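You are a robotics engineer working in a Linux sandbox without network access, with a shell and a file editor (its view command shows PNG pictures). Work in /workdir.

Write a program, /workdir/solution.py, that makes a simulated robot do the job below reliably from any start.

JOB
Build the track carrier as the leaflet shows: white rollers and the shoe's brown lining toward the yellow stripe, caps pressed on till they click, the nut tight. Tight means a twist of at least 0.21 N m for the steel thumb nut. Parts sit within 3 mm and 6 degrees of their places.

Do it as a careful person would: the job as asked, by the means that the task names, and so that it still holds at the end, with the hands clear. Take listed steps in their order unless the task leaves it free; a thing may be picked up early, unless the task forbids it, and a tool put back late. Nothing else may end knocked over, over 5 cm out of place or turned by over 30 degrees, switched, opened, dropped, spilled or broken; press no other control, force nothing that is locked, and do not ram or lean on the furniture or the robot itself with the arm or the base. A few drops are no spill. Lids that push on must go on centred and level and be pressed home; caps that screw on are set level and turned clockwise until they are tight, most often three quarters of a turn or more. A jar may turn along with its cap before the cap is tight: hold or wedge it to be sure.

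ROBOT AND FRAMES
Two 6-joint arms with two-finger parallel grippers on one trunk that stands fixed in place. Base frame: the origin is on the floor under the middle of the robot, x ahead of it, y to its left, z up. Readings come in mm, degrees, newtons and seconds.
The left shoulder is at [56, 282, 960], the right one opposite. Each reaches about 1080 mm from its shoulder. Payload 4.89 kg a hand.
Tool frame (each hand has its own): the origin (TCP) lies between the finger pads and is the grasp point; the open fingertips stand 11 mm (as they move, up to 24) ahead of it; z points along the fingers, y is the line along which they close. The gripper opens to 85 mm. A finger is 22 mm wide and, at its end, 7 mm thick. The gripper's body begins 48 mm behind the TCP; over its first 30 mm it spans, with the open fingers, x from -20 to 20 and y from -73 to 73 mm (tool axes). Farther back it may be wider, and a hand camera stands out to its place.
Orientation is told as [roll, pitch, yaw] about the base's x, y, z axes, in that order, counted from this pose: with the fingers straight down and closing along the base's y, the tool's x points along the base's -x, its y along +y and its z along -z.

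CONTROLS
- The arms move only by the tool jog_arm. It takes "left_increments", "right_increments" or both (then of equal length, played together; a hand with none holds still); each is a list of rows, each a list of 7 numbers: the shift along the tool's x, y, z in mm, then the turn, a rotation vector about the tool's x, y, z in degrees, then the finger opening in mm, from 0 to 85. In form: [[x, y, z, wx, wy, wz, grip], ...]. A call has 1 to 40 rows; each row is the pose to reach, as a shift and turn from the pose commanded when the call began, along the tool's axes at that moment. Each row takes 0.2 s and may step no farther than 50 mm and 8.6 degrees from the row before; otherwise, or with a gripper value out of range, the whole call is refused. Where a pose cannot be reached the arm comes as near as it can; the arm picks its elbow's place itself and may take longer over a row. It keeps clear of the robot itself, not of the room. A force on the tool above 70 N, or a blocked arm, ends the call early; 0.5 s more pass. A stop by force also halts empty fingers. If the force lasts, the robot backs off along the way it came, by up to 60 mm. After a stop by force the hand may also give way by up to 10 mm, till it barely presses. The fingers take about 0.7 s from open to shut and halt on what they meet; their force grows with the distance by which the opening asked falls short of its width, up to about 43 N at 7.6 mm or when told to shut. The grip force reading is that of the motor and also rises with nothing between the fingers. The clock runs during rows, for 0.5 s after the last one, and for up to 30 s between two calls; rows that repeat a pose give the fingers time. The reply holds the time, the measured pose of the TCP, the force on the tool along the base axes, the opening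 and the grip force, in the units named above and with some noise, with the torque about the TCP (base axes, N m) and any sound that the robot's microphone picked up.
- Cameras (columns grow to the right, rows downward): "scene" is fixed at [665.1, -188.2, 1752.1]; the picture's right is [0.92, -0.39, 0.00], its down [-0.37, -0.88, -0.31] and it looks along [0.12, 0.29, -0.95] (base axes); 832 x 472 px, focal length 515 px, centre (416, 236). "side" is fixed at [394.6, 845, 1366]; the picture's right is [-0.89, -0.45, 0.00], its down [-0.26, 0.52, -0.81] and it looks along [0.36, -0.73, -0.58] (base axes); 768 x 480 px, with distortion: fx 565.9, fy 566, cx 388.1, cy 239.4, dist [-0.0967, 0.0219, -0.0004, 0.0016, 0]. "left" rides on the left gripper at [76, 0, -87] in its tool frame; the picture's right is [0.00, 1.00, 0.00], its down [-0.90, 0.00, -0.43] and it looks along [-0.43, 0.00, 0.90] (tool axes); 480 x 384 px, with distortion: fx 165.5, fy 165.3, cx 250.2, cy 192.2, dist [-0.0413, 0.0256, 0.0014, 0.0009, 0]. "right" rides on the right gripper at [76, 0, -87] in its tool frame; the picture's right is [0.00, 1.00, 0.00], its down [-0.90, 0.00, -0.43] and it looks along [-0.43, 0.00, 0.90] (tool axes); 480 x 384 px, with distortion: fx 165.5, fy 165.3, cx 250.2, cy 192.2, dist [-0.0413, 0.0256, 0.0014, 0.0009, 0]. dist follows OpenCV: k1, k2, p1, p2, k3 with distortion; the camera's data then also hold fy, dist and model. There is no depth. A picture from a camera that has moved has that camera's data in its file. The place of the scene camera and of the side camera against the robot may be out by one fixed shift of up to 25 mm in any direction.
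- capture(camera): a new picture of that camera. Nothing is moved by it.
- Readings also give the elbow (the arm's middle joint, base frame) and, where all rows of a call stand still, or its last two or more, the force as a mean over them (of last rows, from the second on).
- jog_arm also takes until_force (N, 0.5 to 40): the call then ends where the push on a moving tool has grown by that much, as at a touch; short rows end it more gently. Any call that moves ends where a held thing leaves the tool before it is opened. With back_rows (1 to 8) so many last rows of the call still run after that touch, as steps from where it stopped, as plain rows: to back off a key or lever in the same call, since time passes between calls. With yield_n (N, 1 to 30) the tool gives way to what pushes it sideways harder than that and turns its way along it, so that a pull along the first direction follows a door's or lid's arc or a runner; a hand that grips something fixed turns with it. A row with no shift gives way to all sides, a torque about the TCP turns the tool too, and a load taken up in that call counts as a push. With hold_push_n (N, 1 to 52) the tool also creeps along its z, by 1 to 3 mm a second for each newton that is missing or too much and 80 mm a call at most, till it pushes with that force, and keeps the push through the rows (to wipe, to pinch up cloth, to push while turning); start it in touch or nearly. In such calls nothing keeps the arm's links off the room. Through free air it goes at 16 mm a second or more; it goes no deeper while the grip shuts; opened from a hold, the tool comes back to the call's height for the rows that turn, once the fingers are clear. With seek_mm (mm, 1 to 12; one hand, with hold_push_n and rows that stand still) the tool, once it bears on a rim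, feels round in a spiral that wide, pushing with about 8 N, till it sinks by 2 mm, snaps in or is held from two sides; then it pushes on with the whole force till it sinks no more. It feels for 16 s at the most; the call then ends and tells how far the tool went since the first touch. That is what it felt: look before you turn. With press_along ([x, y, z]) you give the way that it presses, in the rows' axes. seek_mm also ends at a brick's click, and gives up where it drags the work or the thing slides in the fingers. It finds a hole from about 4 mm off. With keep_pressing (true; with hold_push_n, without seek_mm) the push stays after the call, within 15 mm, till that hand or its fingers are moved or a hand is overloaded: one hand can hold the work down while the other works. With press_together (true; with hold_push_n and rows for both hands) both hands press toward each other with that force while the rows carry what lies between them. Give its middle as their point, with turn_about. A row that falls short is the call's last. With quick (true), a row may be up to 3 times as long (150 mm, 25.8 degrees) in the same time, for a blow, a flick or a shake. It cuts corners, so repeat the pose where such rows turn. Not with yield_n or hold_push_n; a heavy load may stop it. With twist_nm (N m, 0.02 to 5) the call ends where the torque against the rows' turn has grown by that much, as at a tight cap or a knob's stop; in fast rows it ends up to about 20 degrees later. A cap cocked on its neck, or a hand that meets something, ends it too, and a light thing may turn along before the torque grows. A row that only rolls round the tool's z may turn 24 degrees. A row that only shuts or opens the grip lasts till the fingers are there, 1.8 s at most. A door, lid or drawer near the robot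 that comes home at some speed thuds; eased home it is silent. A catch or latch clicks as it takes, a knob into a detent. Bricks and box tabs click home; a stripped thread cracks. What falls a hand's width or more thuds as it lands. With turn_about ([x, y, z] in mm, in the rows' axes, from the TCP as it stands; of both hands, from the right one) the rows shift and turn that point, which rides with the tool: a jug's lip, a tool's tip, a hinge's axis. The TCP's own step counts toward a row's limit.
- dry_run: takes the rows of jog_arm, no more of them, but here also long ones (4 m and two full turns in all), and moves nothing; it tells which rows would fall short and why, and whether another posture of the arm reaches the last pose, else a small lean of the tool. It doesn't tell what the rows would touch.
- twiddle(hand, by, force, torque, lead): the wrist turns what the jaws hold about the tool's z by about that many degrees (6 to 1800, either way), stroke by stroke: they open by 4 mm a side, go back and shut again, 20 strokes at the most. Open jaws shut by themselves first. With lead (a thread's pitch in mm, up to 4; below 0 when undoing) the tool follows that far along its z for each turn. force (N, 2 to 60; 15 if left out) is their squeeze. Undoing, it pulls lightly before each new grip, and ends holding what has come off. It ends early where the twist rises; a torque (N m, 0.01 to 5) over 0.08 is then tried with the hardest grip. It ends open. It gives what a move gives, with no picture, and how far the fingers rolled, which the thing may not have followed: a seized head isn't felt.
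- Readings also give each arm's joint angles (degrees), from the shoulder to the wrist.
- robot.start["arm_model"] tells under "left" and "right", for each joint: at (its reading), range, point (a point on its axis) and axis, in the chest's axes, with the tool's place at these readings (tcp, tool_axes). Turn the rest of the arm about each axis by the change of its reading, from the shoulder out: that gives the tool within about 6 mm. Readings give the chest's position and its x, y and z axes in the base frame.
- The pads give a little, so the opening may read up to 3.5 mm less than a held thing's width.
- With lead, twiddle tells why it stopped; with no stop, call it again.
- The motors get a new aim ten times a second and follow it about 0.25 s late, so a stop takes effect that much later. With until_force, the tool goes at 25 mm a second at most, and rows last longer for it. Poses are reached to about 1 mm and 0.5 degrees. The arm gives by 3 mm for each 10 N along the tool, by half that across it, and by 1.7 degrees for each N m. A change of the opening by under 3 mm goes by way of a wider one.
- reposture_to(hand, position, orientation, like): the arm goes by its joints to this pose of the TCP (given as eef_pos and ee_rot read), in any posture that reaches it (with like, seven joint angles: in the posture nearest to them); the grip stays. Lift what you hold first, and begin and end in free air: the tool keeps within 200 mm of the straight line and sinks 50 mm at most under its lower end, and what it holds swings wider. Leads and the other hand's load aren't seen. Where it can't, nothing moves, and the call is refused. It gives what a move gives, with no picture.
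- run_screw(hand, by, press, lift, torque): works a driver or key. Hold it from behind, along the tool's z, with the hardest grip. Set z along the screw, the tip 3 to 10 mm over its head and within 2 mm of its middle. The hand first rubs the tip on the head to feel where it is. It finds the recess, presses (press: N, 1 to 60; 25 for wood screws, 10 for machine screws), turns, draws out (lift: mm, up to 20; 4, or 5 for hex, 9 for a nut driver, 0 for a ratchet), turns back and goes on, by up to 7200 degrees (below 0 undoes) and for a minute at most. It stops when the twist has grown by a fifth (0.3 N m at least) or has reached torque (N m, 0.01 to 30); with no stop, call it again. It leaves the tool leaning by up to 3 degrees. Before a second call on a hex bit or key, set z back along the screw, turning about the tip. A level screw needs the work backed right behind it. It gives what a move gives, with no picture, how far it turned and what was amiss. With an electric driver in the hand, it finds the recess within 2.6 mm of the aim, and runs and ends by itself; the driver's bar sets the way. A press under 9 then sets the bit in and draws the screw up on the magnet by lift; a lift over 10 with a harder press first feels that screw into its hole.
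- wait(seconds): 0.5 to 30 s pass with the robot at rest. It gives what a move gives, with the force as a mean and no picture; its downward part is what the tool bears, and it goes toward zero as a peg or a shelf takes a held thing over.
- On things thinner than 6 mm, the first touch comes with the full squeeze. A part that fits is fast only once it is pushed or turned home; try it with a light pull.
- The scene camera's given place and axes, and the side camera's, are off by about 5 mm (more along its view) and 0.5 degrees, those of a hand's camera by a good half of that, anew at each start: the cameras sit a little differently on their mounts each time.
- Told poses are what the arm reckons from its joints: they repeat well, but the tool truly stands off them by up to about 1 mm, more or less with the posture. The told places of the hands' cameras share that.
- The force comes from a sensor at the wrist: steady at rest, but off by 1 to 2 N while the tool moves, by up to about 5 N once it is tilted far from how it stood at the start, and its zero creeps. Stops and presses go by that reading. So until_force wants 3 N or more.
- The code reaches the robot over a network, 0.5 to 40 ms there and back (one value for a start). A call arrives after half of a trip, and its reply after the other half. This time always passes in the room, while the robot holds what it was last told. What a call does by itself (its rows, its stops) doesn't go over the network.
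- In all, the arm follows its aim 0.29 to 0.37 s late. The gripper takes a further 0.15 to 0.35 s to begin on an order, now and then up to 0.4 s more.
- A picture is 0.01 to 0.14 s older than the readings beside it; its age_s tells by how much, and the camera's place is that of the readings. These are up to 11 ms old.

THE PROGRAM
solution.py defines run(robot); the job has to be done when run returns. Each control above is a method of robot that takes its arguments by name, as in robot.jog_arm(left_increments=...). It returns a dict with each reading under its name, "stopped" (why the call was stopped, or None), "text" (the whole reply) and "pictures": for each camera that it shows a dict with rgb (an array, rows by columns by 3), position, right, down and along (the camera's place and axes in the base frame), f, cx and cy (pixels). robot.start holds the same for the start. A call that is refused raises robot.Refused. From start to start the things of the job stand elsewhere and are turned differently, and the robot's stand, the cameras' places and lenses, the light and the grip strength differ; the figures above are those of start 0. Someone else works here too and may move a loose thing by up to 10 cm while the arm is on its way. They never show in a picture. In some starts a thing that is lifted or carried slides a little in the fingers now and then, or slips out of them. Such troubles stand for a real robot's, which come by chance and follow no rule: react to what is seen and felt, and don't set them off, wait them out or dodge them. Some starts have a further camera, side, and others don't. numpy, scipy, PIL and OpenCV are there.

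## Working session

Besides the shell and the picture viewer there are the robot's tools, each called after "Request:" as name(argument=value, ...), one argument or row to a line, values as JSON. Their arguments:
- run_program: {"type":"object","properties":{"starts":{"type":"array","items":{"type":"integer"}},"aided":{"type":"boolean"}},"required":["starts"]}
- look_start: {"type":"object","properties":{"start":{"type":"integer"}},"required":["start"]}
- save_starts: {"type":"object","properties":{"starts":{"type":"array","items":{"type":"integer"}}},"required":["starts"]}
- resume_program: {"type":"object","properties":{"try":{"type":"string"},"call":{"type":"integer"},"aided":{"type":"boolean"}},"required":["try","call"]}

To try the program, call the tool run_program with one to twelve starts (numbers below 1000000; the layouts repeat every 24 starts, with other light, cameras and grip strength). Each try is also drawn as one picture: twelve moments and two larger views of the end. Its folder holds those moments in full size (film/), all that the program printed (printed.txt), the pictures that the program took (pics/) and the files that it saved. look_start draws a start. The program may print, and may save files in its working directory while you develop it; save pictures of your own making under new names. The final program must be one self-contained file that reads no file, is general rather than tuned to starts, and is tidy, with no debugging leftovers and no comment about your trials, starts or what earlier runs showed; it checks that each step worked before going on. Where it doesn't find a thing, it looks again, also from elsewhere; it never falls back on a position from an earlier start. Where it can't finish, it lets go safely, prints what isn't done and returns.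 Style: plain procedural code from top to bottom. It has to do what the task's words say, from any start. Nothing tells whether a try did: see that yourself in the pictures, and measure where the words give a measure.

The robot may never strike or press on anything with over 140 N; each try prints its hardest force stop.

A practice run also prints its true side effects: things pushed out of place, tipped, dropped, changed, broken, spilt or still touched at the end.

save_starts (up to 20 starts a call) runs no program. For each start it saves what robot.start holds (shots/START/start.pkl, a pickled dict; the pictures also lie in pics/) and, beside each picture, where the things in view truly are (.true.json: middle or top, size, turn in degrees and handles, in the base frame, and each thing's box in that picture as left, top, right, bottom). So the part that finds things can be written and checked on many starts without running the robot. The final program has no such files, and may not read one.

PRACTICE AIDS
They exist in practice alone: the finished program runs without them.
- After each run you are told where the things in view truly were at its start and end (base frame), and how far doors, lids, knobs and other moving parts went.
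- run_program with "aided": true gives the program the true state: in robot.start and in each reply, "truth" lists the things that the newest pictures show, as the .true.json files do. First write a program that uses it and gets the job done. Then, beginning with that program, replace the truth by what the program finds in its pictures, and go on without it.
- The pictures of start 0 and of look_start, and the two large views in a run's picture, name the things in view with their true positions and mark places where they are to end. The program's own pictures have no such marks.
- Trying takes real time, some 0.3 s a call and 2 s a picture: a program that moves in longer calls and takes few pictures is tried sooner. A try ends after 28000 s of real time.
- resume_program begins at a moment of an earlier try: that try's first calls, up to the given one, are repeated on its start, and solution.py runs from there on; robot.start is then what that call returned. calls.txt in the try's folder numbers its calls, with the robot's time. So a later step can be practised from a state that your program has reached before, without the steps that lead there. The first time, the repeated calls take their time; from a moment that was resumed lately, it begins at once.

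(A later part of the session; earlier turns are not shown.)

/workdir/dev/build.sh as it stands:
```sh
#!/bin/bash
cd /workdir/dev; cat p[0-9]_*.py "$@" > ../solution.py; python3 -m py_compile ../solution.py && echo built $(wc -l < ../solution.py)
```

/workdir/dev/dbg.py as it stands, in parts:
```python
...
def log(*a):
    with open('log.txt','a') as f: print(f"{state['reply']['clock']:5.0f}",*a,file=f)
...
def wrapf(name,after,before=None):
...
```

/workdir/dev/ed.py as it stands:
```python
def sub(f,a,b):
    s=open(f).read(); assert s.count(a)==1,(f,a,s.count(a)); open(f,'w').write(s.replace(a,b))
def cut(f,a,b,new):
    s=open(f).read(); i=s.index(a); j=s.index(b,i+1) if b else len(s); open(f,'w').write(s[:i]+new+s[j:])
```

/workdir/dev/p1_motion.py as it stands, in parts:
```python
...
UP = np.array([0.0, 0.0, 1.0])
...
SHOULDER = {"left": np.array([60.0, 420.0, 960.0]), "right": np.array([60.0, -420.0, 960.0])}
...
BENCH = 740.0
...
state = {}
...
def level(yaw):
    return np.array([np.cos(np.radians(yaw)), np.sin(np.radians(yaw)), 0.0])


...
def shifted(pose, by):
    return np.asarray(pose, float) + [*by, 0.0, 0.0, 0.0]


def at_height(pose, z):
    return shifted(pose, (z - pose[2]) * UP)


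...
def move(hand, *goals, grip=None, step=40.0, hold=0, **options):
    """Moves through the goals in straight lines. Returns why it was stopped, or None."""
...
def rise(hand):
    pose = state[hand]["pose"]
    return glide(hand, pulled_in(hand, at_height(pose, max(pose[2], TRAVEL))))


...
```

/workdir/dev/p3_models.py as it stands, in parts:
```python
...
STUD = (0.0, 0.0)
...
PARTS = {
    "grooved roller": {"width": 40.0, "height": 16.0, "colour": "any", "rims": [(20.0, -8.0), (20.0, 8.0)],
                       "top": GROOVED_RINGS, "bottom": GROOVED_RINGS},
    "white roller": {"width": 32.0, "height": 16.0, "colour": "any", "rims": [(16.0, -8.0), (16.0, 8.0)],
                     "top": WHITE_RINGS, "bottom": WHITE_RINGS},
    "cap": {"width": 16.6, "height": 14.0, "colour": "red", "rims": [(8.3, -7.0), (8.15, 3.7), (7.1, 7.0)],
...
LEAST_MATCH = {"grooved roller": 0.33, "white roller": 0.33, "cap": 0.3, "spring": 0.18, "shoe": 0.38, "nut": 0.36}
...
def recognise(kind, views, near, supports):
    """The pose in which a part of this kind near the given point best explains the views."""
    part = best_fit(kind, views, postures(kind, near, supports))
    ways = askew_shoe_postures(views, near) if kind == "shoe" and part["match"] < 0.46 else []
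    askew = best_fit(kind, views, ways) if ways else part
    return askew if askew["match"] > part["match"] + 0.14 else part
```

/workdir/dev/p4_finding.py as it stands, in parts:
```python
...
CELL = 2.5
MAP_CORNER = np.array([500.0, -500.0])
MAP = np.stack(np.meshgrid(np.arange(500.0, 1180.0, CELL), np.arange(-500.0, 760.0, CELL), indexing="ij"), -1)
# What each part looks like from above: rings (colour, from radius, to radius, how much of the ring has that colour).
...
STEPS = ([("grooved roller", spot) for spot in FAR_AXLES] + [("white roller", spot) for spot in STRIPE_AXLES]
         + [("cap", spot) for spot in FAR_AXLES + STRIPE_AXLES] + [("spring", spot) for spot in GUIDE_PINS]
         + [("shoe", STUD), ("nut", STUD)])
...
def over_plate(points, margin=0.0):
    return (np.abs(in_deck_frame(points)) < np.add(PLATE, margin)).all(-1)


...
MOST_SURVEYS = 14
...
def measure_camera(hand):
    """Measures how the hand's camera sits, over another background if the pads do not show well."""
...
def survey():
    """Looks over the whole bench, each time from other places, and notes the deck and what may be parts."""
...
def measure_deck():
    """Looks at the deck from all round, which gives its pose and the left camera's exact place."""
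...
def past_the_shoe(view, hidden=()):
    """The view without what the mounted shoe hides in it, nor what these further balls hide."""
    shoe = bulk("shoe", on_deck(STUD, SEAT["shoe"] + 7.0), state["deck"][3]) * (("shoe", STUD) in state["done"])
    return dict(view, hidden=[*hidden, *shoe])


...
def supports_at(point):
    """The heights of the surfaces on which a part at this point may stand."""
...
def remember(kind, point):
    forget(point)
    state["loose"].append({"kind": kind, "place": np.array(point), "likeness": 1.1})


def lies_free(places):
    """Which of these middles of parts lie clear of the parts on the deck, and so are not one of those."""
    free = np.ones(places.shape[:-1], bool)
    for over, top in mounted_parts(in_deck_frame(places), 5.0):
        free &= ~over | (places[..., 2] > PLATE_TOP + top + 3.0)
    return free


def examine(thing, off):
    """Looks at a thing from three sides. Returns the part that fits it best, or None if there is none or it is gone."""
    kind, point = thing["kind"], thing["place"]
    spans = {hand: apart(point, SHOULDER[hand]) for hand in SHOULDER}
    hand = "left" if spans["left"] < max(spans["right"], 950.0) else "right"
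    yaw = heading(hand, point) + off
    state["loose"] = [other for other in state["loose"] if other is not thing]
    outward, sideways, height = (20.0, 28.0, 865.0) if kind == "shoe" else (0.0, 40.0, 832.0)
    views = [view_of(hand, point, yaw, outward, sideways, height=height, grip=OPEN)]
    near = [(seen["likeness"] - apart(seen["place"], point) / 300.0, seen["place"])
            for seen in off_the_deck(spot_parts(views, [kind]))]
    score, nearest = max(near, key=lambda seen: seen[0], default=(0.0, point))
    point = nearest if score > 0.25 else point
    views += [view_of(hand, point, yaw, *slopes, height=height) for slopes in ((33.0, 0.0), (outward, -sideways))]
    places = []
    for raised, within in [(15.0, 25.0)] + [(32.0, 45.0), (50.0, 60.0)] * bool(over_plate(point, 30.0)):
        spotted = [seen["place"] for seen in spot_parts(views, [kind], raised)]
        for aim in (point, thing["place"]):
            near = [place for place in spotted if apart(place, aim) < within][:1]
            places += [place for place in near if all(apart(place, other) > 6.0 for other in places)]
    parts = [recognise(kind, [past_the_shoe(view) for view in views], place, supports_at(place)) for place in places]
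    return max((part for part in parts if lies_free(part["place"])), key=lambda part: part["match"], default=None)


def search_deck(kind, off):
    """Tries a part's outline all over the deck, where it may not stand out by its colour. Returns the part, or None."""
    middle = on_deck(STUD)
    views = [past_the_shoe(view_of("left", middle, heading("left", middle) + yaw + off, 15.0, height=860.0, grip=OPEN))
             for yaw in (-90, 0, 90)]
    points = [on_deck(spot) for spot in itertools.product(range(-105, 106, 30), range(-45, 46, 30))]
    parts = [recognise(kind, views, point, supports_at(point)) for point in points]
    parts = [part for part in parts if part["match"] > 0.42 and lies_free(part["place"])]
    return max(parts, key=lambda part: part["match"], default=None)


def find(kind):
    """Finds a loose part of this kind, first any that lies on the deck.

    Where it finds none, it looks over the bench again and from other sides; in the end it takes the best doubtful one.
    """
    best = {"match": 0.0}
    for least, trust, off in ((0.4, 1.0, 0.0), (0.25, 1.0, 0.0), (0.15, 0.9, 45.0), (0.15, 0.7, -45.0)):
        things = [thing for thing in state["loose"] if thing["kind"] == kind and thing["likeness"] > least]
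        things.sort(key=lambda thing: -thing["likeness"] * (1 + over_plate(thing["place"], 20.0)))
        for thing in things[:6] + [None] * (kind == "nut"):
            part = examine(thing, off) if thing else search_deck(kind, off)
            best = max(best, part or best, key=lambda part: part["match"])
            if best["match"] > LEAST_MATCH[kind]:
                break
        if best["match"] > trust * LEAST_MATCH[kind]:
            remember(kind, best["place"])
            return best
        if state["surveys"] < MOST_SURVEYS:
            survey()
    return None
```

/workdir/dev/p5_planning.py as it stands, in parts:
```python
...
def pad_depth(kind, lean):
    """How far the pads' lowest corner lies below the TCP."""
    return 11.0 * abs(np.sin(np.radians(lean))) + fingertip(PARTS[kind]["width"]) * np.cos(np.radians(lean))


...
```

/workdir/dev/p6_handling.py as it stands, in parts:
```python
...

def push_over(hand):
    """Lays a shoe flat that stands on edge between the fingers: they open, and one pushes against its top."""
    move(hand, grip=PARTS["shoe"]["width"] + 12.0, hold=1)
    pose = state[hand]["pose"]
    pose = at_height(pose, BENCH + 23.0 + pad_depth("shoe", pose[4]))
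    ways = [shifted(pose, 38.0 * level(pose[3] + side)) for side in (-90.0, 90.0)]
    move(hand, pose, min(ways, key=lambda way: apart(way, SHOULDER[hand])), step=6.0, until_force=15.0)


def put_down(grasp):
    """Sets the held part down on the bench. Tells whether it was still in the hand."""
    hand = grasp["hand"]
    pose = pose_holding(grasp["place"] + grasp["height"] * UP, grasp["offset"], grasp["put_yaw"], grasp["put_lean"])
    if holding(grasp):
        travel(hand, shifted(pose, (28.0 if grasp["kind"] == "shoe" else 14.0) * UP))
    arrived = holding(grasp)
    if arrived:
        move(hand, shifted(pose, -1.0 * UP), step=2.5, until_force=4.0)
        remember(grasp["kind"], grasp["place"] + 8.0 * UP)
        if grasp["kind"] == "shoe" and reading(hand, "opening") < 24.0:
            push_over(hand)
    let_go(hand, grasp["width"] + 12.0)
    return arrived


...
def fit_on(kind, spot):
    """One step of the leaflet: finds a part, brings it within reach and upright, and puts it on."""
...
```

View /workdir/v/a.png

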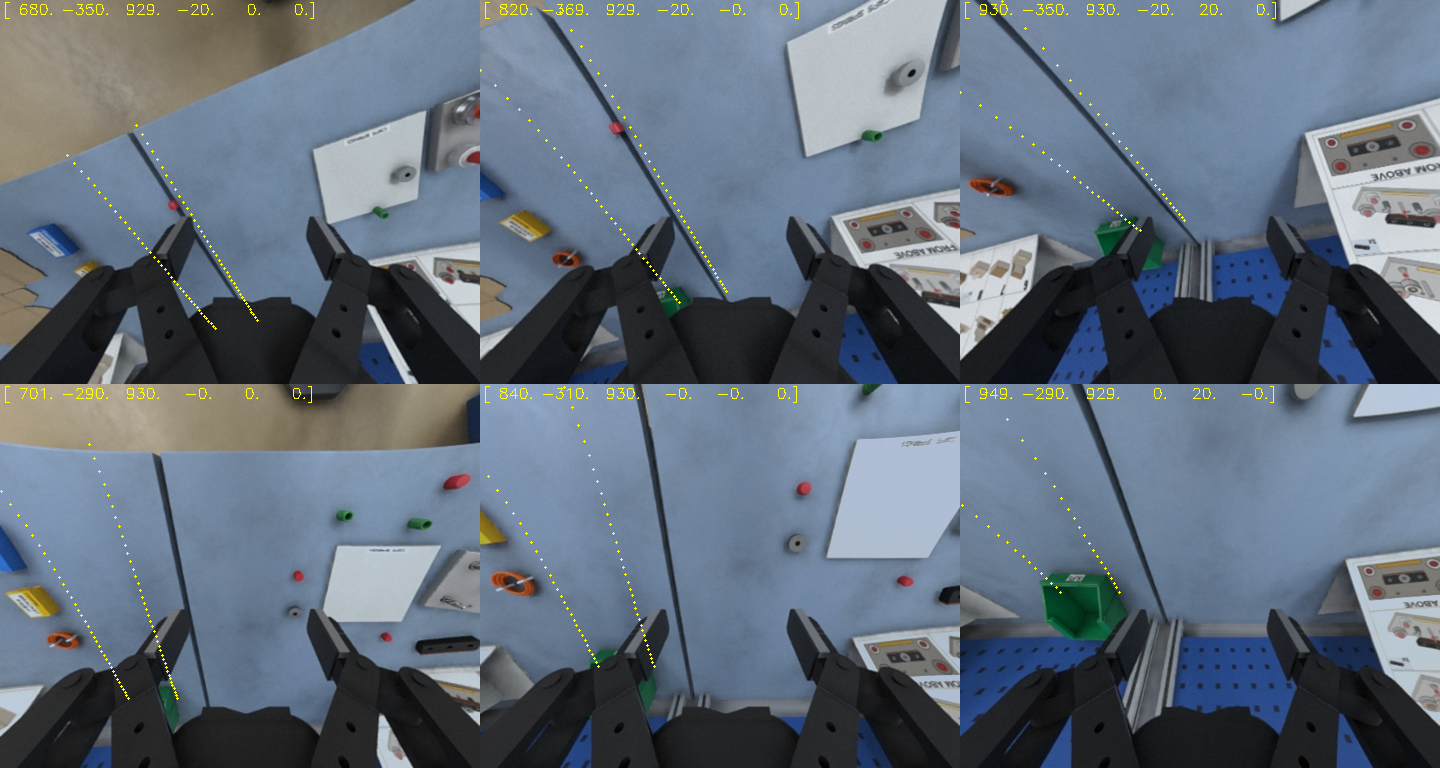

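```bash
cd /workdir/dev; python3 - <<'E'
from ed import *
sub('p4_finding.py','MAP_CORNER = np.array([500.0, -500.0])','MAP_CORNER = np.array([500.0, -640.0])')
sub('p4_finding.py','np.arange(-500.0, 760.0, CELL)','np.arange(-640.0, 760.0, CELL)')
sub('p4_finding.py','def examine(thing, off):','''def likeliest(parts):
    """The best of these fits that may be a loose part, or None. Much on the deck looks a little like the nut."""
    parts = [part for part in parts if part and lies_free(part["place"])
             and not (part["kind"] == "nut" and over_plate(part["place"]) and part["match"] < 0.42)]
    return max(parts, key=lambda part: part["match"], default=None)


def examine(thing, off):''')
sub('p4_finding.py','''    parts = [recognise(kind, [past_the_shoe(view) for view in views], place, supports_at(place)) for place in places]
    return max((part for part in parts if lies_free(part["place"])), key=lambda part: part["match"], default=None)
''','''    return likeliest(recognise(kind, [past_the_shoe(view) for view in views], place, supports_at(place)) for place in places)
''')
cut('p4_finding.py','''    parts = [recognise(kind, views, point, supports_at(point)) for point in points]''','def find(kind):','''    return likeliest(recognise(kind, views, point, supports_at(point)) for point in points)


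''')
cut('p4_finding.py','def find(kind):',None,'''def find(kind):
    """Finds a loose part of this kind, first any that lies on the deck.

    Where it finds none, it looks over the bench again and from other sides; in the end it takes the best doubtful one.
    """
    best, sure = None, LEAST_MATCH[kind]
    for least, trust, off in ((0.4, 1.0, 0.0), (0.25, 1.0, 0.0), (0.15, 0.9, 45.0), (0.15, 0.75, -45.0)):
        things = [thing for thing in state["loose"] if thing["kind"] == kind and thing["likeness"] > least]
        things.sort(key=lambda thing: -thing["likeness"] * (1 + over_plate(thing["place"], 20.0)))
        for thing in things[:6]:
            part = examine(thing, off)
            if part and 0.65 * sure < part["match"] < sure:
                part = likeliest([part, examine(part, off + (-70.0 if off > 0 else 70.0))])
            best = likeliest([best, part])
            if best and best["match"] > sure:
                break
        if kind == "nut" and not (best and best["match"] > sure):
            best = likeliest([best, search_deck(kind, off)])
        if best and best["match"] > trust * sure:
            remember(kind, best["place"])
            return best
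        if state["surveys"] < MOST_SURVEYS:
            survey()
    return None
''')
cut('p6_handling.py','def push_over(hand):','def put_down(grasp):','''def push_over(hand):
    """Lays a shoe flat that stands on edge between the fingers: they open, and one rubs upward as it pushes against the top."""
    move(hand, grip=PARTS["shoe"]["width"] + 12.0, hold=1)
    pose = at_height(state[hand]["pose"], BENCH + pad_depth("shoe", state[hand]["pose"][4]))
    side = min((level(pose[3] + off) for off in (-90.0, 90.0)), key=lambda side: side @ (pose[:3] - SHOULDER[hand]))
    way = [shifted(pose, across * side + height * UP) for across, height in ((0, 18), (12, 18), (23, 27), (29, 29), (40, 29))]
    move(hand, *way, step=4.0, until_force=15.0)


''')
E
grep -n "PUSHED OVER" ../runs/025_start35[0-7]/log.txt | awk -F: '{print $1}' | uniq -c; grep -n "" ../runs/025_start353/calls.txt | awk 'NR>=1 && NR<=3'; awk '{print}' ../runs/025_start353/calls.txt | grep -n " 47[0-9]\| 48[0-3]" | head -12 | cut -c1-140
```

```text
     12 ../runs/025_start350/log.txt
      5 ../runs/025_start351/log.txt
     13 ../runs/025_start352/log.txt
     13 ../runs/025_start353/log.txt
     12 ../runs/025_start354/log.txt
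1:1 1.6 s jog_arm
2:2 4.5 s jog_arm
3:3 6.8 s jog_arm
312:312 470.1 s jog_arm
313:313 471.6 s jog_arm
314:314 474.0 s jog_arm
315:315 475.1 s jog_arm
316:316 476.2 s jog_arm
317:317 478.8 s jog_arm
318:318 478.8 s capture
319:319 480.9 s jog_arm
320:320 480.9 s capture
321:321 482.9 s jog_arm
322:322 482.9 s capture
```

```bash
cd /workdir/dev; cat > x10.py <<'E'

# practice harness for resumed tries: only the shoe
def build():
    for hand in SHOULDER:
        rise(hand)
    for hand in SHOULDER:
        measure_camera(hand)
    state['done']=STEPS[:10]
    survey(); measure_deck()
    if fit_on('shoe',STUD): state['done'].append(STEPS[10])
PUSHES=[]
def a_push(r,h):
    log('  PUSHED OVER',r); PUSHES.append(1)
    if len(PUSHES)>2: raise RuntimeError('enough')
wrapf('push_over',a_push)
E
./build.sh dbg.py x10.py; grep " 53[7-9]\.\| 54[0-3]\." ../runs/025_start348/calls.txt | head -4
```

```text
built 1680
335 537.3 s jog_arm
336 538.4 s jog_arm
337 539.5 s jog_arm
338 542.7 s jog_arm
```

Request:
resume_program(
  try="025_start353",
  call=317,
  aided=true,
)

```text
start 353: the program ran to its end; ended at 615 s after 86 calls; force stops 0; side effects: none; picture: runs/026_start353/film.png
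truly, at the start (base frame, mm): carrier deck middle [811.0, 163.0, 773.0], turned 94.0 degrees; grooved steel roller middle [670.0, 363.0, 756.0], turned 163.0 degrees; grooved steel roller middle [680.0, 263.0, 748.0], turned 124.0 degrees; white roller middle [878.0, 431.0, 748.0], turned 153.0 degrees; white roller middle [654.0, 185.0, 748.0], turned 88.0 degrees; green spring middle [666.0, -175.0, 752.0], turned 91.0 degrees; green spring middle [758.0, -184.0, 752.0], turned 32.0 degrees; belt shoe middle [628.0, 58.0, 747.0], turned -103.0 degrees; red axle cap middle [634.0, -39.0, 747.0], turned -56.0 degrees; red axle cap middle [744.0, -78.0, 755.0], turned -176.0 degrees; red axle cap middle [616.0, -96.0, 747.0], turned 143.0 degrees; red axle cap middle [818.0, -12.0, 755.0], turned -149.0 degrees; steel thumb nut middle [916.0, -115.0, 747.0], turned 23.0 degrees; kit board middle [716.0, 382.0, 744.0], turned -96.0 degrees; kit board middle [775.0, -60.0, 744.0], turned -90.0 degrees
truly, at the end (base frame, mm): carrier deck middle [810.0, 162.0, 773.0], turned 96.0 degrees; grooved steel roller middle [768.0, 239.0, 765.0], turned -164.0 degrees; grooved steel roller middle [784.0, 79.0, 765.0], turned 172.0 degrees; white roller middle [836.0, 246.0, 765.0], turned 151.0 degrees; white roller middle [852.0, 86.0, 765.0], turned 98.0 degrees; green spring middle [806.0, 198.0, 766.0], turned 86.0 degrees; green spring middle [814.0, 127.0, 766.0], turned 6.0 degrees; belt shoe middle [812.0, 163.0, 785.0], turned -84.0 degrees; red axle cap middle [836.0, 245.0, 781.0], turned -28.0 degrees; red axle cap middle [768.0, 239.0, 781.0], turned -149.0 degrees; red axle cap middle [852.0, 86.0, 781.0], turned 163.0 degrees; red axle cap middle [784.0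, 79.0, 781.0], turned -143.0 degrees; steel thumb nut middle [916.0, -115.0, 747.0], turned 23.0 degrees; kit board middle [716.0, 383.0, 744.0], turned -96.0 degrees; blue sensor carton middle [695.0, -690.0, 749.0], turned -6.0 degrees; yellow bracket carton middle [800.0, -690.0, 749.0], turned 7.0 degrees
Not done: nut at (0.0, 0.0)
done 11
```

```bash
cd /workdir/runs; cut -c1-150 026_start353/log.txt | tail -14
```

```text
  487 fingers left 0.91 [ 0.2  3.5 -1.2]
  495 fingers right 0.88 [ 0.4 -1.4  1. ]
  525 SURVEY True [809.4 161.9 754.2  95.6] nu0.96 sp0.30 sh0.71 sp0.57
  544 deckcal 0.73 [ 0.3  3.   0.2 -0.1  0.2 -0. ] [809.1 162.5 754.2  95.6]
  544 STEP shoe (0.0, 0.0)
  554   seen shoe [670.9 191.3 758. ] tilt 90 m 0.62 sup 1 # 21 l ('T', array([-0.1,  0.3,  2. ]), 90) 
  554   plan MOVE l [-17.1   0. ] -> -23 0 [655.   97.5 740. ] off [ 0. -0.  7.] h 17.7 cost 2
  574   PUSHED OVER None
  583   seen shoe [661.8 112.4 747. ] tilt 0 m 0.77 sup 2 # 24 l ('T', array([0.8, 2.4, 0. ]), 180) 
  583   plan mount l [-23.2   0. ] -> 96 0  off [ 0.   2.  18.5] h 7.0 cost 4
  599    hand 0.0 op 32.0 # 28 (array([-0.1, -2.8,  0.1]), 180)
  605    slide True [-0.1 -0.   0. ] F [0.1 0.1 0.4] op 32.0
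  610    onpin 0.5 0.63 # 29 (778.0, 180)
  615 END done 11 pics 30 real 146 cpu 11
```

Request:
resume_program(
  try="025_start348",
  call=338,
  aided=true,
)

```text
start 348: the program ran to its end; ended at 681 s after 86 calls; force stops 0; side effects: none; picture: runs/027_start348/film.png
truly, at the start (base frame, mm): carrier deck middle [832.0, 122.0, 773.0], turned 92.0 degrees; grooved steel roller middle [695.0, 135.0, 748.0], turned 75.0 degrees; grooved steel roller middle [913.0, 483.0, 748.0], turned -44.0 degrees; white roller middle [598.0, 129.0, 748.0], turned -17.0 degrees; white roller middle [690.0, 468.0, 748.0], turned 25.0 degrees; green spring middle [628.0, 207.0, 752.0], turned -123.0 degrees; green spring middle [816.0, -266.0, 760.0], turned 46.0 degrees; belt shoe middle [694.0, 40.0, 747.0], turned 97.0 degrees; red axle cap middle [623.0, -114.0, 747.0], turned 31.0 degrees; red axle cap middle [821.0, -45.0, 747.0], turned 176.0 degrees; red axle cap middle [871.0, -139.0, 747.0], turned -75.0 degrees; red axle cap middle [830.0, -116.0, 755.0], turned -1.0 degrees; steel thumb nut middle [689.0, -137.0, 755.0], turned -102.0 degrees; kit board middle [756.0, -178.0, 744.0], turned -97.0 degrees; kit board middle [775.0, 340.0, 744.0], turned -90.0 degrees
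truly, at the end (base frame, mm): carrier deck middle [823.0, 120.0, 773.0], turned 88.0 degrees; grooved steel roller middle [792.0, 201.0, 765.0], turned 79.0 degrees; grooved steel roller middle [786.0, 41.0, 765.0], turned -50.0 degrees; white roller middle [854.0, 39.0, 765.0], turned 3.0 degrees; white roller middle [860.0, 198.0, 765.0], turned 11.0 degrees; green spring middle [825.0, 155.0, 766.0], turned -141.0 degrees; green spring middle [822.0, 83.0, 766.0], turned 41.0 degrees; belt shoe middle [825.0, 120.0, 785.0], turned 88.0 degrees; red axle cap middle [792.0, 201.0, 781.0], turned 56.0 degrees; red axle cap middle [860.0, 199.0, 781.0], turned -159.0 degrees; red axle cap middle [854.0, 39.0, 781.0], turned -68.0 degrees; red axle cap middle [786.0, 41.0, 781.0], turned 2.0 degrees; steel thumb nut middle [689.0, -137.0, 755.0], turned -102.0 degrees; kit board middle [775.0, 340.0, 744.0], turned -90.0 degrees; blue sensor carton middle [695.0, -790.0, 749.0], turned -6.0 degrees; yellow bracket carton middle [800.0, -790.0, 749.0], turned 7.0 degrees
Not done: nut at (0.0, 0.0)
done 11
```

```bash
cd /workdir/runs; cut -c1-150 027_start348/log.txt | tail -14
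```

```text
  551 fingers left 0.88 [ 3.3  2.9 -3.5]
  560 fingers right 0.91 [ 5.4  1.1 -0.9]
  589 SURVEY True [822.7 119.7 754.2  88.1] sp0.31 wh0.79 nu0.70 nu0.55 nu0.50 sh0.49 nu0.49 wh0.48 wh0.42 wh0.33
  609 deckcal 0.65 [ 3.1  2.8 -3.9  0.1  0.  -0. ] [822.5 120.2 754.2  88.1]
  609 STEP shoe (0.0, 0.0)
  618   seen shoe [667.6 154.1 754. ] tilt 90 m 0.59 sup 1 # 21 l ('T', array([-0.4,  0.1, -2. ]), 90) 
  618   plan MOVE l [-19.7   0. ] -> -31 0 [655.   -7.5 740. ] off [ 0. -0. 11.] h 13.7 cost 3
  641   PUSHED OVER None
  650   seen shoe [664.5   8.4 747. ] tilt 0 m 0.58 sup 2 # 24 l ('T', array([-1.5, -1.6,  0. ]), 0) 
  650   plan mount l [-31.1   0. ] -> -92 0  off [ 0.  -2.  18.5] h 7.0 cost 2
  665    hand 0.0 op 32.0 # 28 (array([ 0.2,  2.5, -0.4]), 0)
  672    slide True [-0.1  0.1 -1. ] F [-0.7 -0.1  1.3] op 32.0
  676    onpin -0.4 0.62 # 29 (778.0, 0)
  681 END done 11 pics 30 real 156 cpu 14
```

```bash
cd /workdir/dev; ls; cat build.sh; wc -l p*.py; ls ../runs | tail -5
```

```text
ba.pkl
bak
bak2
bak3
base0.py
build.sh
collect.py
dbg.py
ed.py
fit0.py
g1.py
g2.py
g3.py
g4.py
g5.py
geo.py
groups.pkl
lay.py
lib.py
mont.py
mounts.pkl
n1.py
n2.py
n3.py
n4.py
n5.py
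n6.out
n6.py
nuts.pkl
odd.pkl
p1_motion.py
p2_vision.py
p3_models.py
p4_finding.py
p5_planning.py
p6_handling.py
q.out
q.py
q2.py
r1.py
r2.py
r3.py
r4.py
r5.py
r6.py
s1.py
s2.py
seen.pkl
sm.py
t1.py
t10.py
t11.py
t2.py
t3.py
t4.py
t5.py
t6.py
t7.py
t8.py
t9.py
x1.py
x10.py
x2.py
x3.py
x4.py
x5.py
x6.py
x7.py
x8.py
x9.py
xlib.py
#!/bin/bash
cd /workdir/dev; cat p[0-9]_*.py "$@" > ../solution.py; python3 -m py_compile ../solution.py && echo built $(wc -l < ../solution.py)
  181 p1_motion.py
  213 p2_vision.py
  276 p3_models.py
  373 p4_finding.py
  210 p5_planning.py
  324 p6_handling.py
 1577 total
025_start355
025_start356
025_start357
026_start353
027_start348
```

```bash
cd /workdir/dev; cat p1_motion.py p2_vision.py
```

```text
"""Builds the track carrier: rollers, caps, springs, shoe and thumb nut, in the leaflet's order.

Lengths are in mm and angles in degrees, in the base frame unless said otherwise.
A hand's pose is [x, y, z, yaw, lean, roll]; a lean above zero lowers the camera's side.
"""
import itertools

import cv2
import numpy as np
from scipy import ndimage
from scipy.optimize import least_squares
from scipy.spatial.transform import Rotation

UP = np.array([0.0, 0.0, 1.0])
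FINGERS_DOWN = np.diag([-1.0, 1.0, -1.0])
SHOULDER = {"left": np.array([60.0, 420.0, 960.0]), "right": np.array([60.0, -420.0, 960.0])}
WRIST_OFFSET = {"left": 134.0, "right": -134.0}
PARKED = {"left": (640.0, 450.0, 990.0, 0.0, 0.0, 0.0), "right": (620.0, -520.0, 990.0, 0.0, 0.0, 0.0)}
CAMERA_AXES = Rotation.from_euler("zy", [90.0, -25.55], degrees=True).as_matrix()
CAMERA_PLACE = np.array([76.0, 0.0, -86.5])
BENCH = 740.0
TRAVEL = 850.0
OPEN = 85.0

state = {}


# ---------------------------------------------------------------- geometry

def unit(v):
    return v / np.maximum(np.linalg.norm(v, axis=-1, keepdims=True), 1e-9)


def apart(a, b):
    """The level distance between points."""
    return np.linalg.norm(np.asarray(a)[..., :2] - np.asarray(b)[..., :2], axis=-1)


def turn(axis, degrees):
    return Rotation.from_rotvec(np.asarray(axis, float) * degrees, degrees=True).as_matrix()


def wrap(degrees):
    return (degrees + 180.0) % 360.0 - 180.0


def bearing(v):
    return float(np.degrees(np.arctan2(v[1], v[0])))


def level(yaw):
    return np.array([np.cos(np.radians(yaw)), np.sin(np.radians(yaw)), 0.0])


def tool_axes(yaw, lean=0.0, roll=0.0):
    return Rotation.from_euler("xyz", [roll, -lean, yaw], degrees=True).as_matrix() @ FINGERS_DOWN


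def fingertip(opening):
    """How far the fingertips stand ahead of the TCP."""
    return float(np.interp(opening, [0, 17, 28, 40, 50, 60, 72, 85], [24.2, 24.4, 23.9, 22.8, 21.3, 19.2, 15.9, 11.0]))


def heading(hand, point):
    """The way the arm points when its wrist is over this point."""
    d = np.asarray(point[:2], float) - SHOULDER[hand][:2]
    return bearing(d) + float(np.degrees(np.arcsin(WRIST_OFFSET[hand] / max(np.linalg.norm(d), 200.0))))


def reachable(hand, pose, stretch=805.0):
    """Whether the arm takes this pose clear of its joints' ends, with its wrist well above the bench."""
    axes = tool_axes(*pose[3:])
    wrist = np.asarray(pose[:3]) - 242.0 * axes[:, 2]
    way = heading(hand, wrist)
    across = level(way + 90.0)
    link = unit(np.cross(axes[:, 2], across))
    forearm_end = wrist - 100.0 * link
    span = forearm_end - SHOULDER[hand]
    span -= across * (span @ across)
    last_joint = np.degrees(np.arctan2(np.cross(-axes[:, 0], link) @ axes[:, 2], -axes[:, 0] @ link))
    return bool(np.linalg.norm(span) < stretch and abs(axes[:, 2] @ across) < 0.87 and abs(last_joint) < 160.0
                and abs(pose[3] - way) < 170.0 and min(wrist[2], forearm_end[2]) > BENCH + 125.0)


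def shifted(pose, by):
    return np.asarray(pose, float) + [*by, 0.0, 0.0, 0.0]


def at_height(pose, z):
    return shifted(pose, (z - pose[2]) * UP)


def pulled_in(hand, pose):
    """The pose, moved toward the shoulder as far as reaching it takes."""
    inward = -level(bearing(pose[:3] - SHOULDER[hand]))
    poses = (shifted(pose, distance * inward) for distance in range(0, 300, 6))
    return next((nearer for nearer in poses if reachable(hand, nearer)), pose)


# ---------------------------------------------------------------- motion

def act(name, **arguments):
    reply = getattr(state["robot"], name)(**arguments)
    if "left_eef_pos" in reply:
        state["reply"] = reply
    state["clicks"] += any(line.startswith("heard") and ("snap" in line or "click" in line) for line in reply["text"].splitlines())
    return reply


def reading(hand, name):
    return np.array(state["reply"][hand + "_" + name], float)


def measured(hand):
    roll, pitch, yaw = reading(hand, "ee_rot")
    known = state[hand].get("pose", np.zeros(6))[3]
    return np.array([*reading(hand, "eef_pos"), known + wrap(yaw - known), -pitch, roll])


def rows_to(hand, poses, grip):
    start = state[hand]["pose"]
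    axes = tool_axes(*start[3:])
    return [[float(v) for v in (*(axes.T @ (pose[:3] - start[:3])),
                                *Rotation.from_matrix(axes.T @ tool_axes(*pose[3:])).as_rotvec(degrees=True), grip)]
            for pose in poses]


def move(hand, *goals, grip=None, step=40.0, hold=0, **options):
    """Moves through the goals in straight lines. Returns why it was stopped, or None."""
    arm = state[hand]
    if grip is not None:
        arm["grip"] = float(grip)
    poses, last = [], arm["pose"]
    for goal in goals or [last]:
        goal = np.array(goal, float)
        count = int(max(1, np.ceil(np.linalg.norm((goal - last)[:3]) / step), np.ceil(np.abs(goal - last)[3:].sum() / 8.3)))
        poses += [last + (goal - last) * (i + 1) / count for i in range(count)]
        last = goal
    poses += [last] * hold
    while poses:
        count = sum(1 for _ in itertools.takewhile(lambda p: np.abs(p - arm["pose"])[3:].sum() < 170.0, poses[:40]))
        batch, poses = poses[:count], poses[count:]
        reply = act("jog_arm", **{hand + "_increments": rows_to(hand, batch, arm["grip"])}, **options)
        arm["pose"] = batch[-1]
        trouble = reply["stopped"] or ("out of reach" if "out of reach" in reply["text"] else None)
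        if trouble or options.get("hold_push_n"):
            arm["pose"] = measured(hand)
            return trouble
    return None


def glide(hand, *goals, grip=None):
    """A move through free air. Where the hand then stands shows how far the arm's aim has drifted, as after a press."""
    stopped = move(hand, *goals, grip=grip)
    drift = measured(hand) - state[hand]["pose"]
    state[hand]["pose"] = state[hand]["pose"] + drift * (1.0 if np.linalg.norm(drift[:3]) > 2.0 else 0.35)
    return stopped


def travel(hand, goal, grip=None):
    """Rises, goes over everything on the bench, and comes down to the goal. Returns why it was stopped, or None."""
    start, goal = state[hand]["pose"], np.array(goal, float)
    first, last = (at_height(pose, max(pose[2], TRAVEL)) for pose in (start, goal))
    count = int(max(1, np.ceil(np.linalg.norm((last - first)[:3]) / 38), np.ceil(np.abs(last - first)[3:].sum() / 8.2)))
    way = [pulled_in(hand, first + (last - first) * share) for share in np.linspace(0.0, 1.0, count + 1)]
    return glide(hand, *way, goal, grip=grip)


def rise(hand):
    pose = state[hand]["pose"]
    return glide(hand, pulled_in(hand, at_height(pose, max(pose[2], TRAVEL))))


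def park(hand):
    if np.abs(state[hand]["pose"] - PARKED[hand]).max() > 5.0:
        rise(hand)
        travel(hand, PARKED[hand], grip=OPEN)


def make_room_for(hand):
    park("right" if hand == "left" else "left")


# ---------------------------------------------------------------- pictures

BENCH_COLOUR = np.array([115.0, 135.0, 160.0])
# Each channel mixes red, green and blue; beside it stands the step that a clear edge makes in it.
CHANNELS = {"light": ((0.33, 0.34, 0.33), 30.0), "blue": ((0.0, 0.0, 1.0), 35.0), "warm": ((1.0, 0.0, -1.0), 14.0),
            "red": ((1.0, -1.5, 0.5), 45.0), "green": ((-0.7, 1.0, -0.3), 22.0), "yellow": ((0.5, 0.5, -1.0), 45.0)}


def picture_from(hand):
    """A picture of a hand's camera, with the tool's pose at that moment."""
    picture = act("capture", camera=hand)["pictures"][hand]
    told = Rotation.from_matrix(np.array([picture["right"], picture["down"], picture["along"]]).T).as_matrix()
    axes = told @ CAMERA_AXES.T
    view = {"hand": hand, "rgb": picture["rgb"].astype(np.float32), "axes": axes,
            "tcp": np.asarray(picture["position"], float) - axes @ CAMERA_PLACE,
            "pose": measured(hand), "opening": float(reading(hand, "opening")),
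            "focal": np.array([picture["f"], picture.get("fy", picture["f"])]),
            "centre": np.array([picture["cx"], picture["cy"]]), "dist": np.array(picture.get("dist", np.zeros(5)), float)}
    balance(view)
    return view


def balance(view):
    """Scales the colours so that the bench, the bluest of the large surfaces, looks the same in every picture."""
    rows, columns = np.mgrid[4:view["rgb"].shape[0]:6, 4:view["rgb"].shape[1]:6]
    spots = on_plane(view, np.stack([columns.ravel(), rows.ravel()], -1), BENCH)
    colours = view["rgb"][rows.ravel(), columns.ravel()]
    colours = colours[(spots[:, 0] > 570) & (spots[:, 0] < 1100) & (np.abs(spots[:, 1]) < 600) & in_sight(view, spots)]
    if len(colours) > 100:
        colours = colours[colours.sum(1) > 0.5 * np.percentile(colours.sum(1), 75)]
        blueness = (colours[:, 2] - colours[:, 0]) / colours.sum(1)
        bench = colours[np.abs(blueness - np.percentile(blueness, 80)) < 0.03]
        view["rgb"] = (view["rgb"] * BENCH_COLOUR / np.median(bench, axis=0)).astype(np.float32)


def camera(view, mount=None):
    """The camera's place and axes, put right by the measured error of its mount."""
    mount = state[view["hand"]]["mount"] if mount is None else mount
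    axes = view["axes"] @ CAMERA_AXES @ turn(mount[3:], 1.0)
    return view["tcp"] + view["axes"] @ (CAMERA_PLACE + mount[:3]), axes


def project(view, points, mount=None):
    place, axes = camera(view, mount)
    q = (points - place) @ axes
    depth = np.maximum(q[..., 2], 1.0)
    x, y = np.clip(q[..., 0] / depth, -3, 3), np.clip(q[..., 1] / depth, -3, 3)
    k1, k2, p1, p2, k3 = view["dist"]
    r = x * x + y * y
    gain = 1.0 + r * (k1 + r * (k2 + r * k3))
    bent = [x * gain + 2 * p1 * x * y + p2 * (r + 2 * x * x), y * gain + p1 * (r + 2 * y * y) + 2 * p2 * x * y]
    return np.stack(bent, -1) * view["focal"] + view["centre"]


def on_plane(view, pixels, z):
    """Where the pixels' rays meet the level plane at height z."""
    place, axes = camera(view)
    flat = ((np.asarray(pixels, float) - view["centre"]) / view["focal"]).reshape(-1, 1, 2)
    flat = cv2.undistortPoints(flat, np.eye(3), view["dist"]).reshape(-1, 2)
    rays = np.column_stack([flat, np.ones(len(flat))]) @ axes.T
    return place + rays * ((z - place[2]) / np.minimum(rays[:, 2], -1e-3))[:, None]


def in_sight(view, points):
    """Which points lie in the picture and are not hidden by the hand, or by the balls that the view lists."""
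    pixels = project(view, points)
    size = np.array(view["rgb"].shape[1::-1])
    seen = np.all((pixels > 4) & (pixels < size - 5), axis=-1)
    eye = CAMERA_PLACE + state[view["hand"]]["mount"][:3]
    rays = (points - view["tcp"]) @ view["axes"] - eye
    tip = fingertip(view["opening"])
    for x in (12.0, -12.0):
        share = (x - eye[0]) / np.minimum(rays[..., 0], -1e-6)
        side = np.abs(eye[1] + share * rays[..., 1]) - view["opening"] / 2
        back = tip - (eye[2] + share * rays[..., 2])
        finger = (back > -2.0) & (side > -1.5) & (side < 16.0 + np.maximum(0.3 * back, 1.6 * (back - 18.0)))
        seen &= ~((share < 1.0) & (finger | (back > tip + 22.0)))
    for middle, radius in view.get("hidden", []):
        ball = (middle - view["tcp"]) @ view["axes"] - eye
        seen &= (np.linalg.norm(np.cross(unit(rays), ball), axis=-1) > radius) | (np.sum((ball - rays) * rays, axis=-1) > 0.0)
    return seen


def sample(image, pixels):
    flat = pixels.reshape(-1, pixels.shape[-2], 2).astype(np.float32)
    values = cv2.remap(image, flat, None, cv2.INTER_LINEAR, borderMode=cv2.BORDER_REPLICATE)
    return values.reshape(pixels.shape[:-1] + image.shape[2:])


def channel(view, name):
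    """A colour channel, scaled so that a clear edge is a step of one. A leading minus turns it over."""
    if name not in view:
        if name == "any":
            view[name] = np.dstack([channel(view, "light"), channel(view, "warm")])
        elif name[0] == "-":
            view[name] = -channel(view, name[1:])
        else:
            mix, step = CHANNELS[name]
            view[name] = cv2.GaussianBlur(view["rgb"] @ np.array(mix, np.float32) / step, (0, 0), 0.55)[..., None]
    return view[name]


def step_across(view, name, pixels, normals, width):
    """How far the channel falls from just inside these pixels to just outside; for "any", how far it changes."""
    image = channel(view, name)
    fall = sample(image, pixels - width * normals) - sample(image, pixels + width * normals)
    return np.linalg.norm(fall, axis=-1) if name == "any" else fall[..., 0]


# ---------------------------------------------------------------- fitting outlines to edges
# An outline is (channel, points, tangents) in a thing's own frame. Seen from the camera it runs
# anticlockwise round the side on which the channel is higher.

def polyline(name, corners, spacing, margin=2.0):
    points, tangents = [], []
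    for a, b in zip(np.array(corners[:-1], float), np.array(corners[1:], float)):
        length = np.linalg.norm(b - a)
        steps = np.linspace(margin, length - margin, max(2, int(length / spacing)))
        points.append(a + steps[:, None] * unit(b - a))
        tangents.append(np.tile(unit(b - a), (len(steps), 1)))
    return name, np.vstack(points), np.vstack(tangents)


def circle(name, radius, z, count, facing=1.0, x=0.0):
    angles = np.linspace(0, 2 * np.pi, count, endpoint=False)
    cos, sin = np.cos(angles), np.sin(angles)
    return (name, np.column_stack([x + radius * cos, radius * sin, np.full(count, z)]),
            facing * np.column_stack([-sin, cos, np.zeros(count)]))


def silhouette(name, corners, eye, spacing):
    """The outline of the convex body with these corners, as seen from the eye."""
    sight = unit(corners.mean(0) - eye)
    right = unit(np.cross(sight, [0.31, 0.57, 0.76]))
    rays = corners - eye
    flat = np.column_stack([rays @ right, rays @ np.cross(right, sight)]) / (rays @ sight)[:, None]
    loop = corners[cv2.convexHull((flat * 1000).astype(np.float32), clockwise=False, returnPoints=False)[:, 0]]
    sides = np.roll(loop, -1, axis=0) - loop
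    ends = np.cumsum(np.linalg.norm(np.cross(sides, sight), axis=1) + 1e-6)
    marks = (np.arange(int(ends[-1] / spacing)) + 0.5) * ends[-1] / int(ends[-1] / spacing)
    side = np.searchsorted(ends, marks)
    share = 1.0 - (ends[side] - marks) / np.diff(ends, prepend=0.0)[side]
    return name, loop[side] + share[:, None] * sides[side], unit(sides[side])


def image_outline(view, points, tangents, mount=None):
    """The pixels of points on an outline, and its outward normals: a pixel long, or more where it shows large."""
    pixels = project(view, points, mount)
    along = project(view, points + 0.3 * tangents, mount) - pixels
    along = unit(along) * max(1.0, np.median(np.linalg.norm(along, axis=-1)) / 0.4)
    return pixels, np.stack([-along[..., 1], along[..., 0]], -1)


def nearest_edges(view, name, pixels, normals, reach):
    """The best edge along each normal: where it lies, and how clear it is, from 0 to 1."""
    offsets = np.arange(-reach - 0.25, reach + 0.3, 0.25)
    line = pixels[:, None] + offsets[:, None] * normals[:, None]
    beside = np.stack([normals[:, 1], -normals[:, 0]], -1)[:, None] * 0.7
    steps = sum(step_across(view, name, line + k * beside, normals[:, None], 0.8) for k in (-1, 0, 1)) / 3
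    steps = ndimage.gaussian_filter1d(steps, 1.5, axis=1, mode="nearest")
    before, peak, after = steps[:, :-2], steps[:, 1:-1], steps[:, 2:]
    merit = np.where((peak >= before) & (peak >= after), np.sqrt(np.maximum(peak, 0)), 0.0)
    merit *= 1.0 - 0.35 * (offsets[1:-1] / reach) ** 2
    best = (np.arange(len(pixels)), merit.argmax(1))
    bend = np.minimum(before[best] - 2 * peak[best] + after[best], -1e-6)
    offset = offsets[1:-1][best[1]] + 0.25 * np.clip(0.5 * (before[best] - after[best]) / bend, -1, 1)
    return pixels + offset[:, None] * normals, np.tanh(np.maximum(peak[best], 0) * 1.3) * (merit[best] > 0)


def fit_outlines(sights, start, spread, reaches, mount_of=lambda values: None):
    """Fits values so that outlines fall on edges; returns the values and how well they then do, from 0 to 1.

    Each sight is (view, outlines for an eye in the thing's frame, the thing's place and axes for the values).
    The spread says how far each value is expected to be from its start; zero fixes it.
    """
    start, spread = np.array(start, float), np.array(spread, float)
    values, free, match = start.copy(), spread > 0, 0.0
    for reach in reaches:
        found = []
        for view, outlines, frame in sights:
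            place, axes = frame(values)
            parts = []
            for name, points, tangents in outlines((camera(view, mount_of(values))[0] - place) @ axes):
                seen = np.ones(len(points), bool) if outlines is view.get("own") else in_sight(view, points @ axes.T + place)
                if seen.any():
                    pixels, normals = image_outline(view, points[seen] @ axes.T + place, tangents[seen] @ axes.T, mount_of(values))
                    parts.append((points[seen], normals, *nearest_edges(view, name, pixels, normals, reach)))
            if parts:
                found.append((view, frame, *map(np.concatenate, zip(*parts))))
        if sum(len(entry[2]) for entry in found) < 12:
            return values, 0.0
        clear = np.concatenate([entry[-1] for entry in found])

        def misses(trial):
            rows = []
            for view, frame, points, normals, edges, _ in found:
                place, axes = frame(trial)
                gaps = project(view, points @ axes.T + place, mount_of(trial)) - edges
                rows.append(np.sum(gaps * normals, axis=1) / np.sum(normals ** 2, axis=1))
            return np.concatenate(rows)

        def strain(change):
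            trial = start.copy()
            trial[free] += change
            softness = 0.2 + 0.1 * reach
            weighted = misses(trial) * clear ** 2
            return np.r_[np.sign(weighted) * softness * np.sqrt(np.log1p((weighted / softness) ** 2)), 0.5 * change / spread[free]]

        values[free] = start[free] + least_squares(strain, (values - start)[free], x_scale="jac", max_nfev=15).x
        match = float(np.mean(clear * np.exp(-(misses(values) / 0.8) ** 2)))
    return values, match
```

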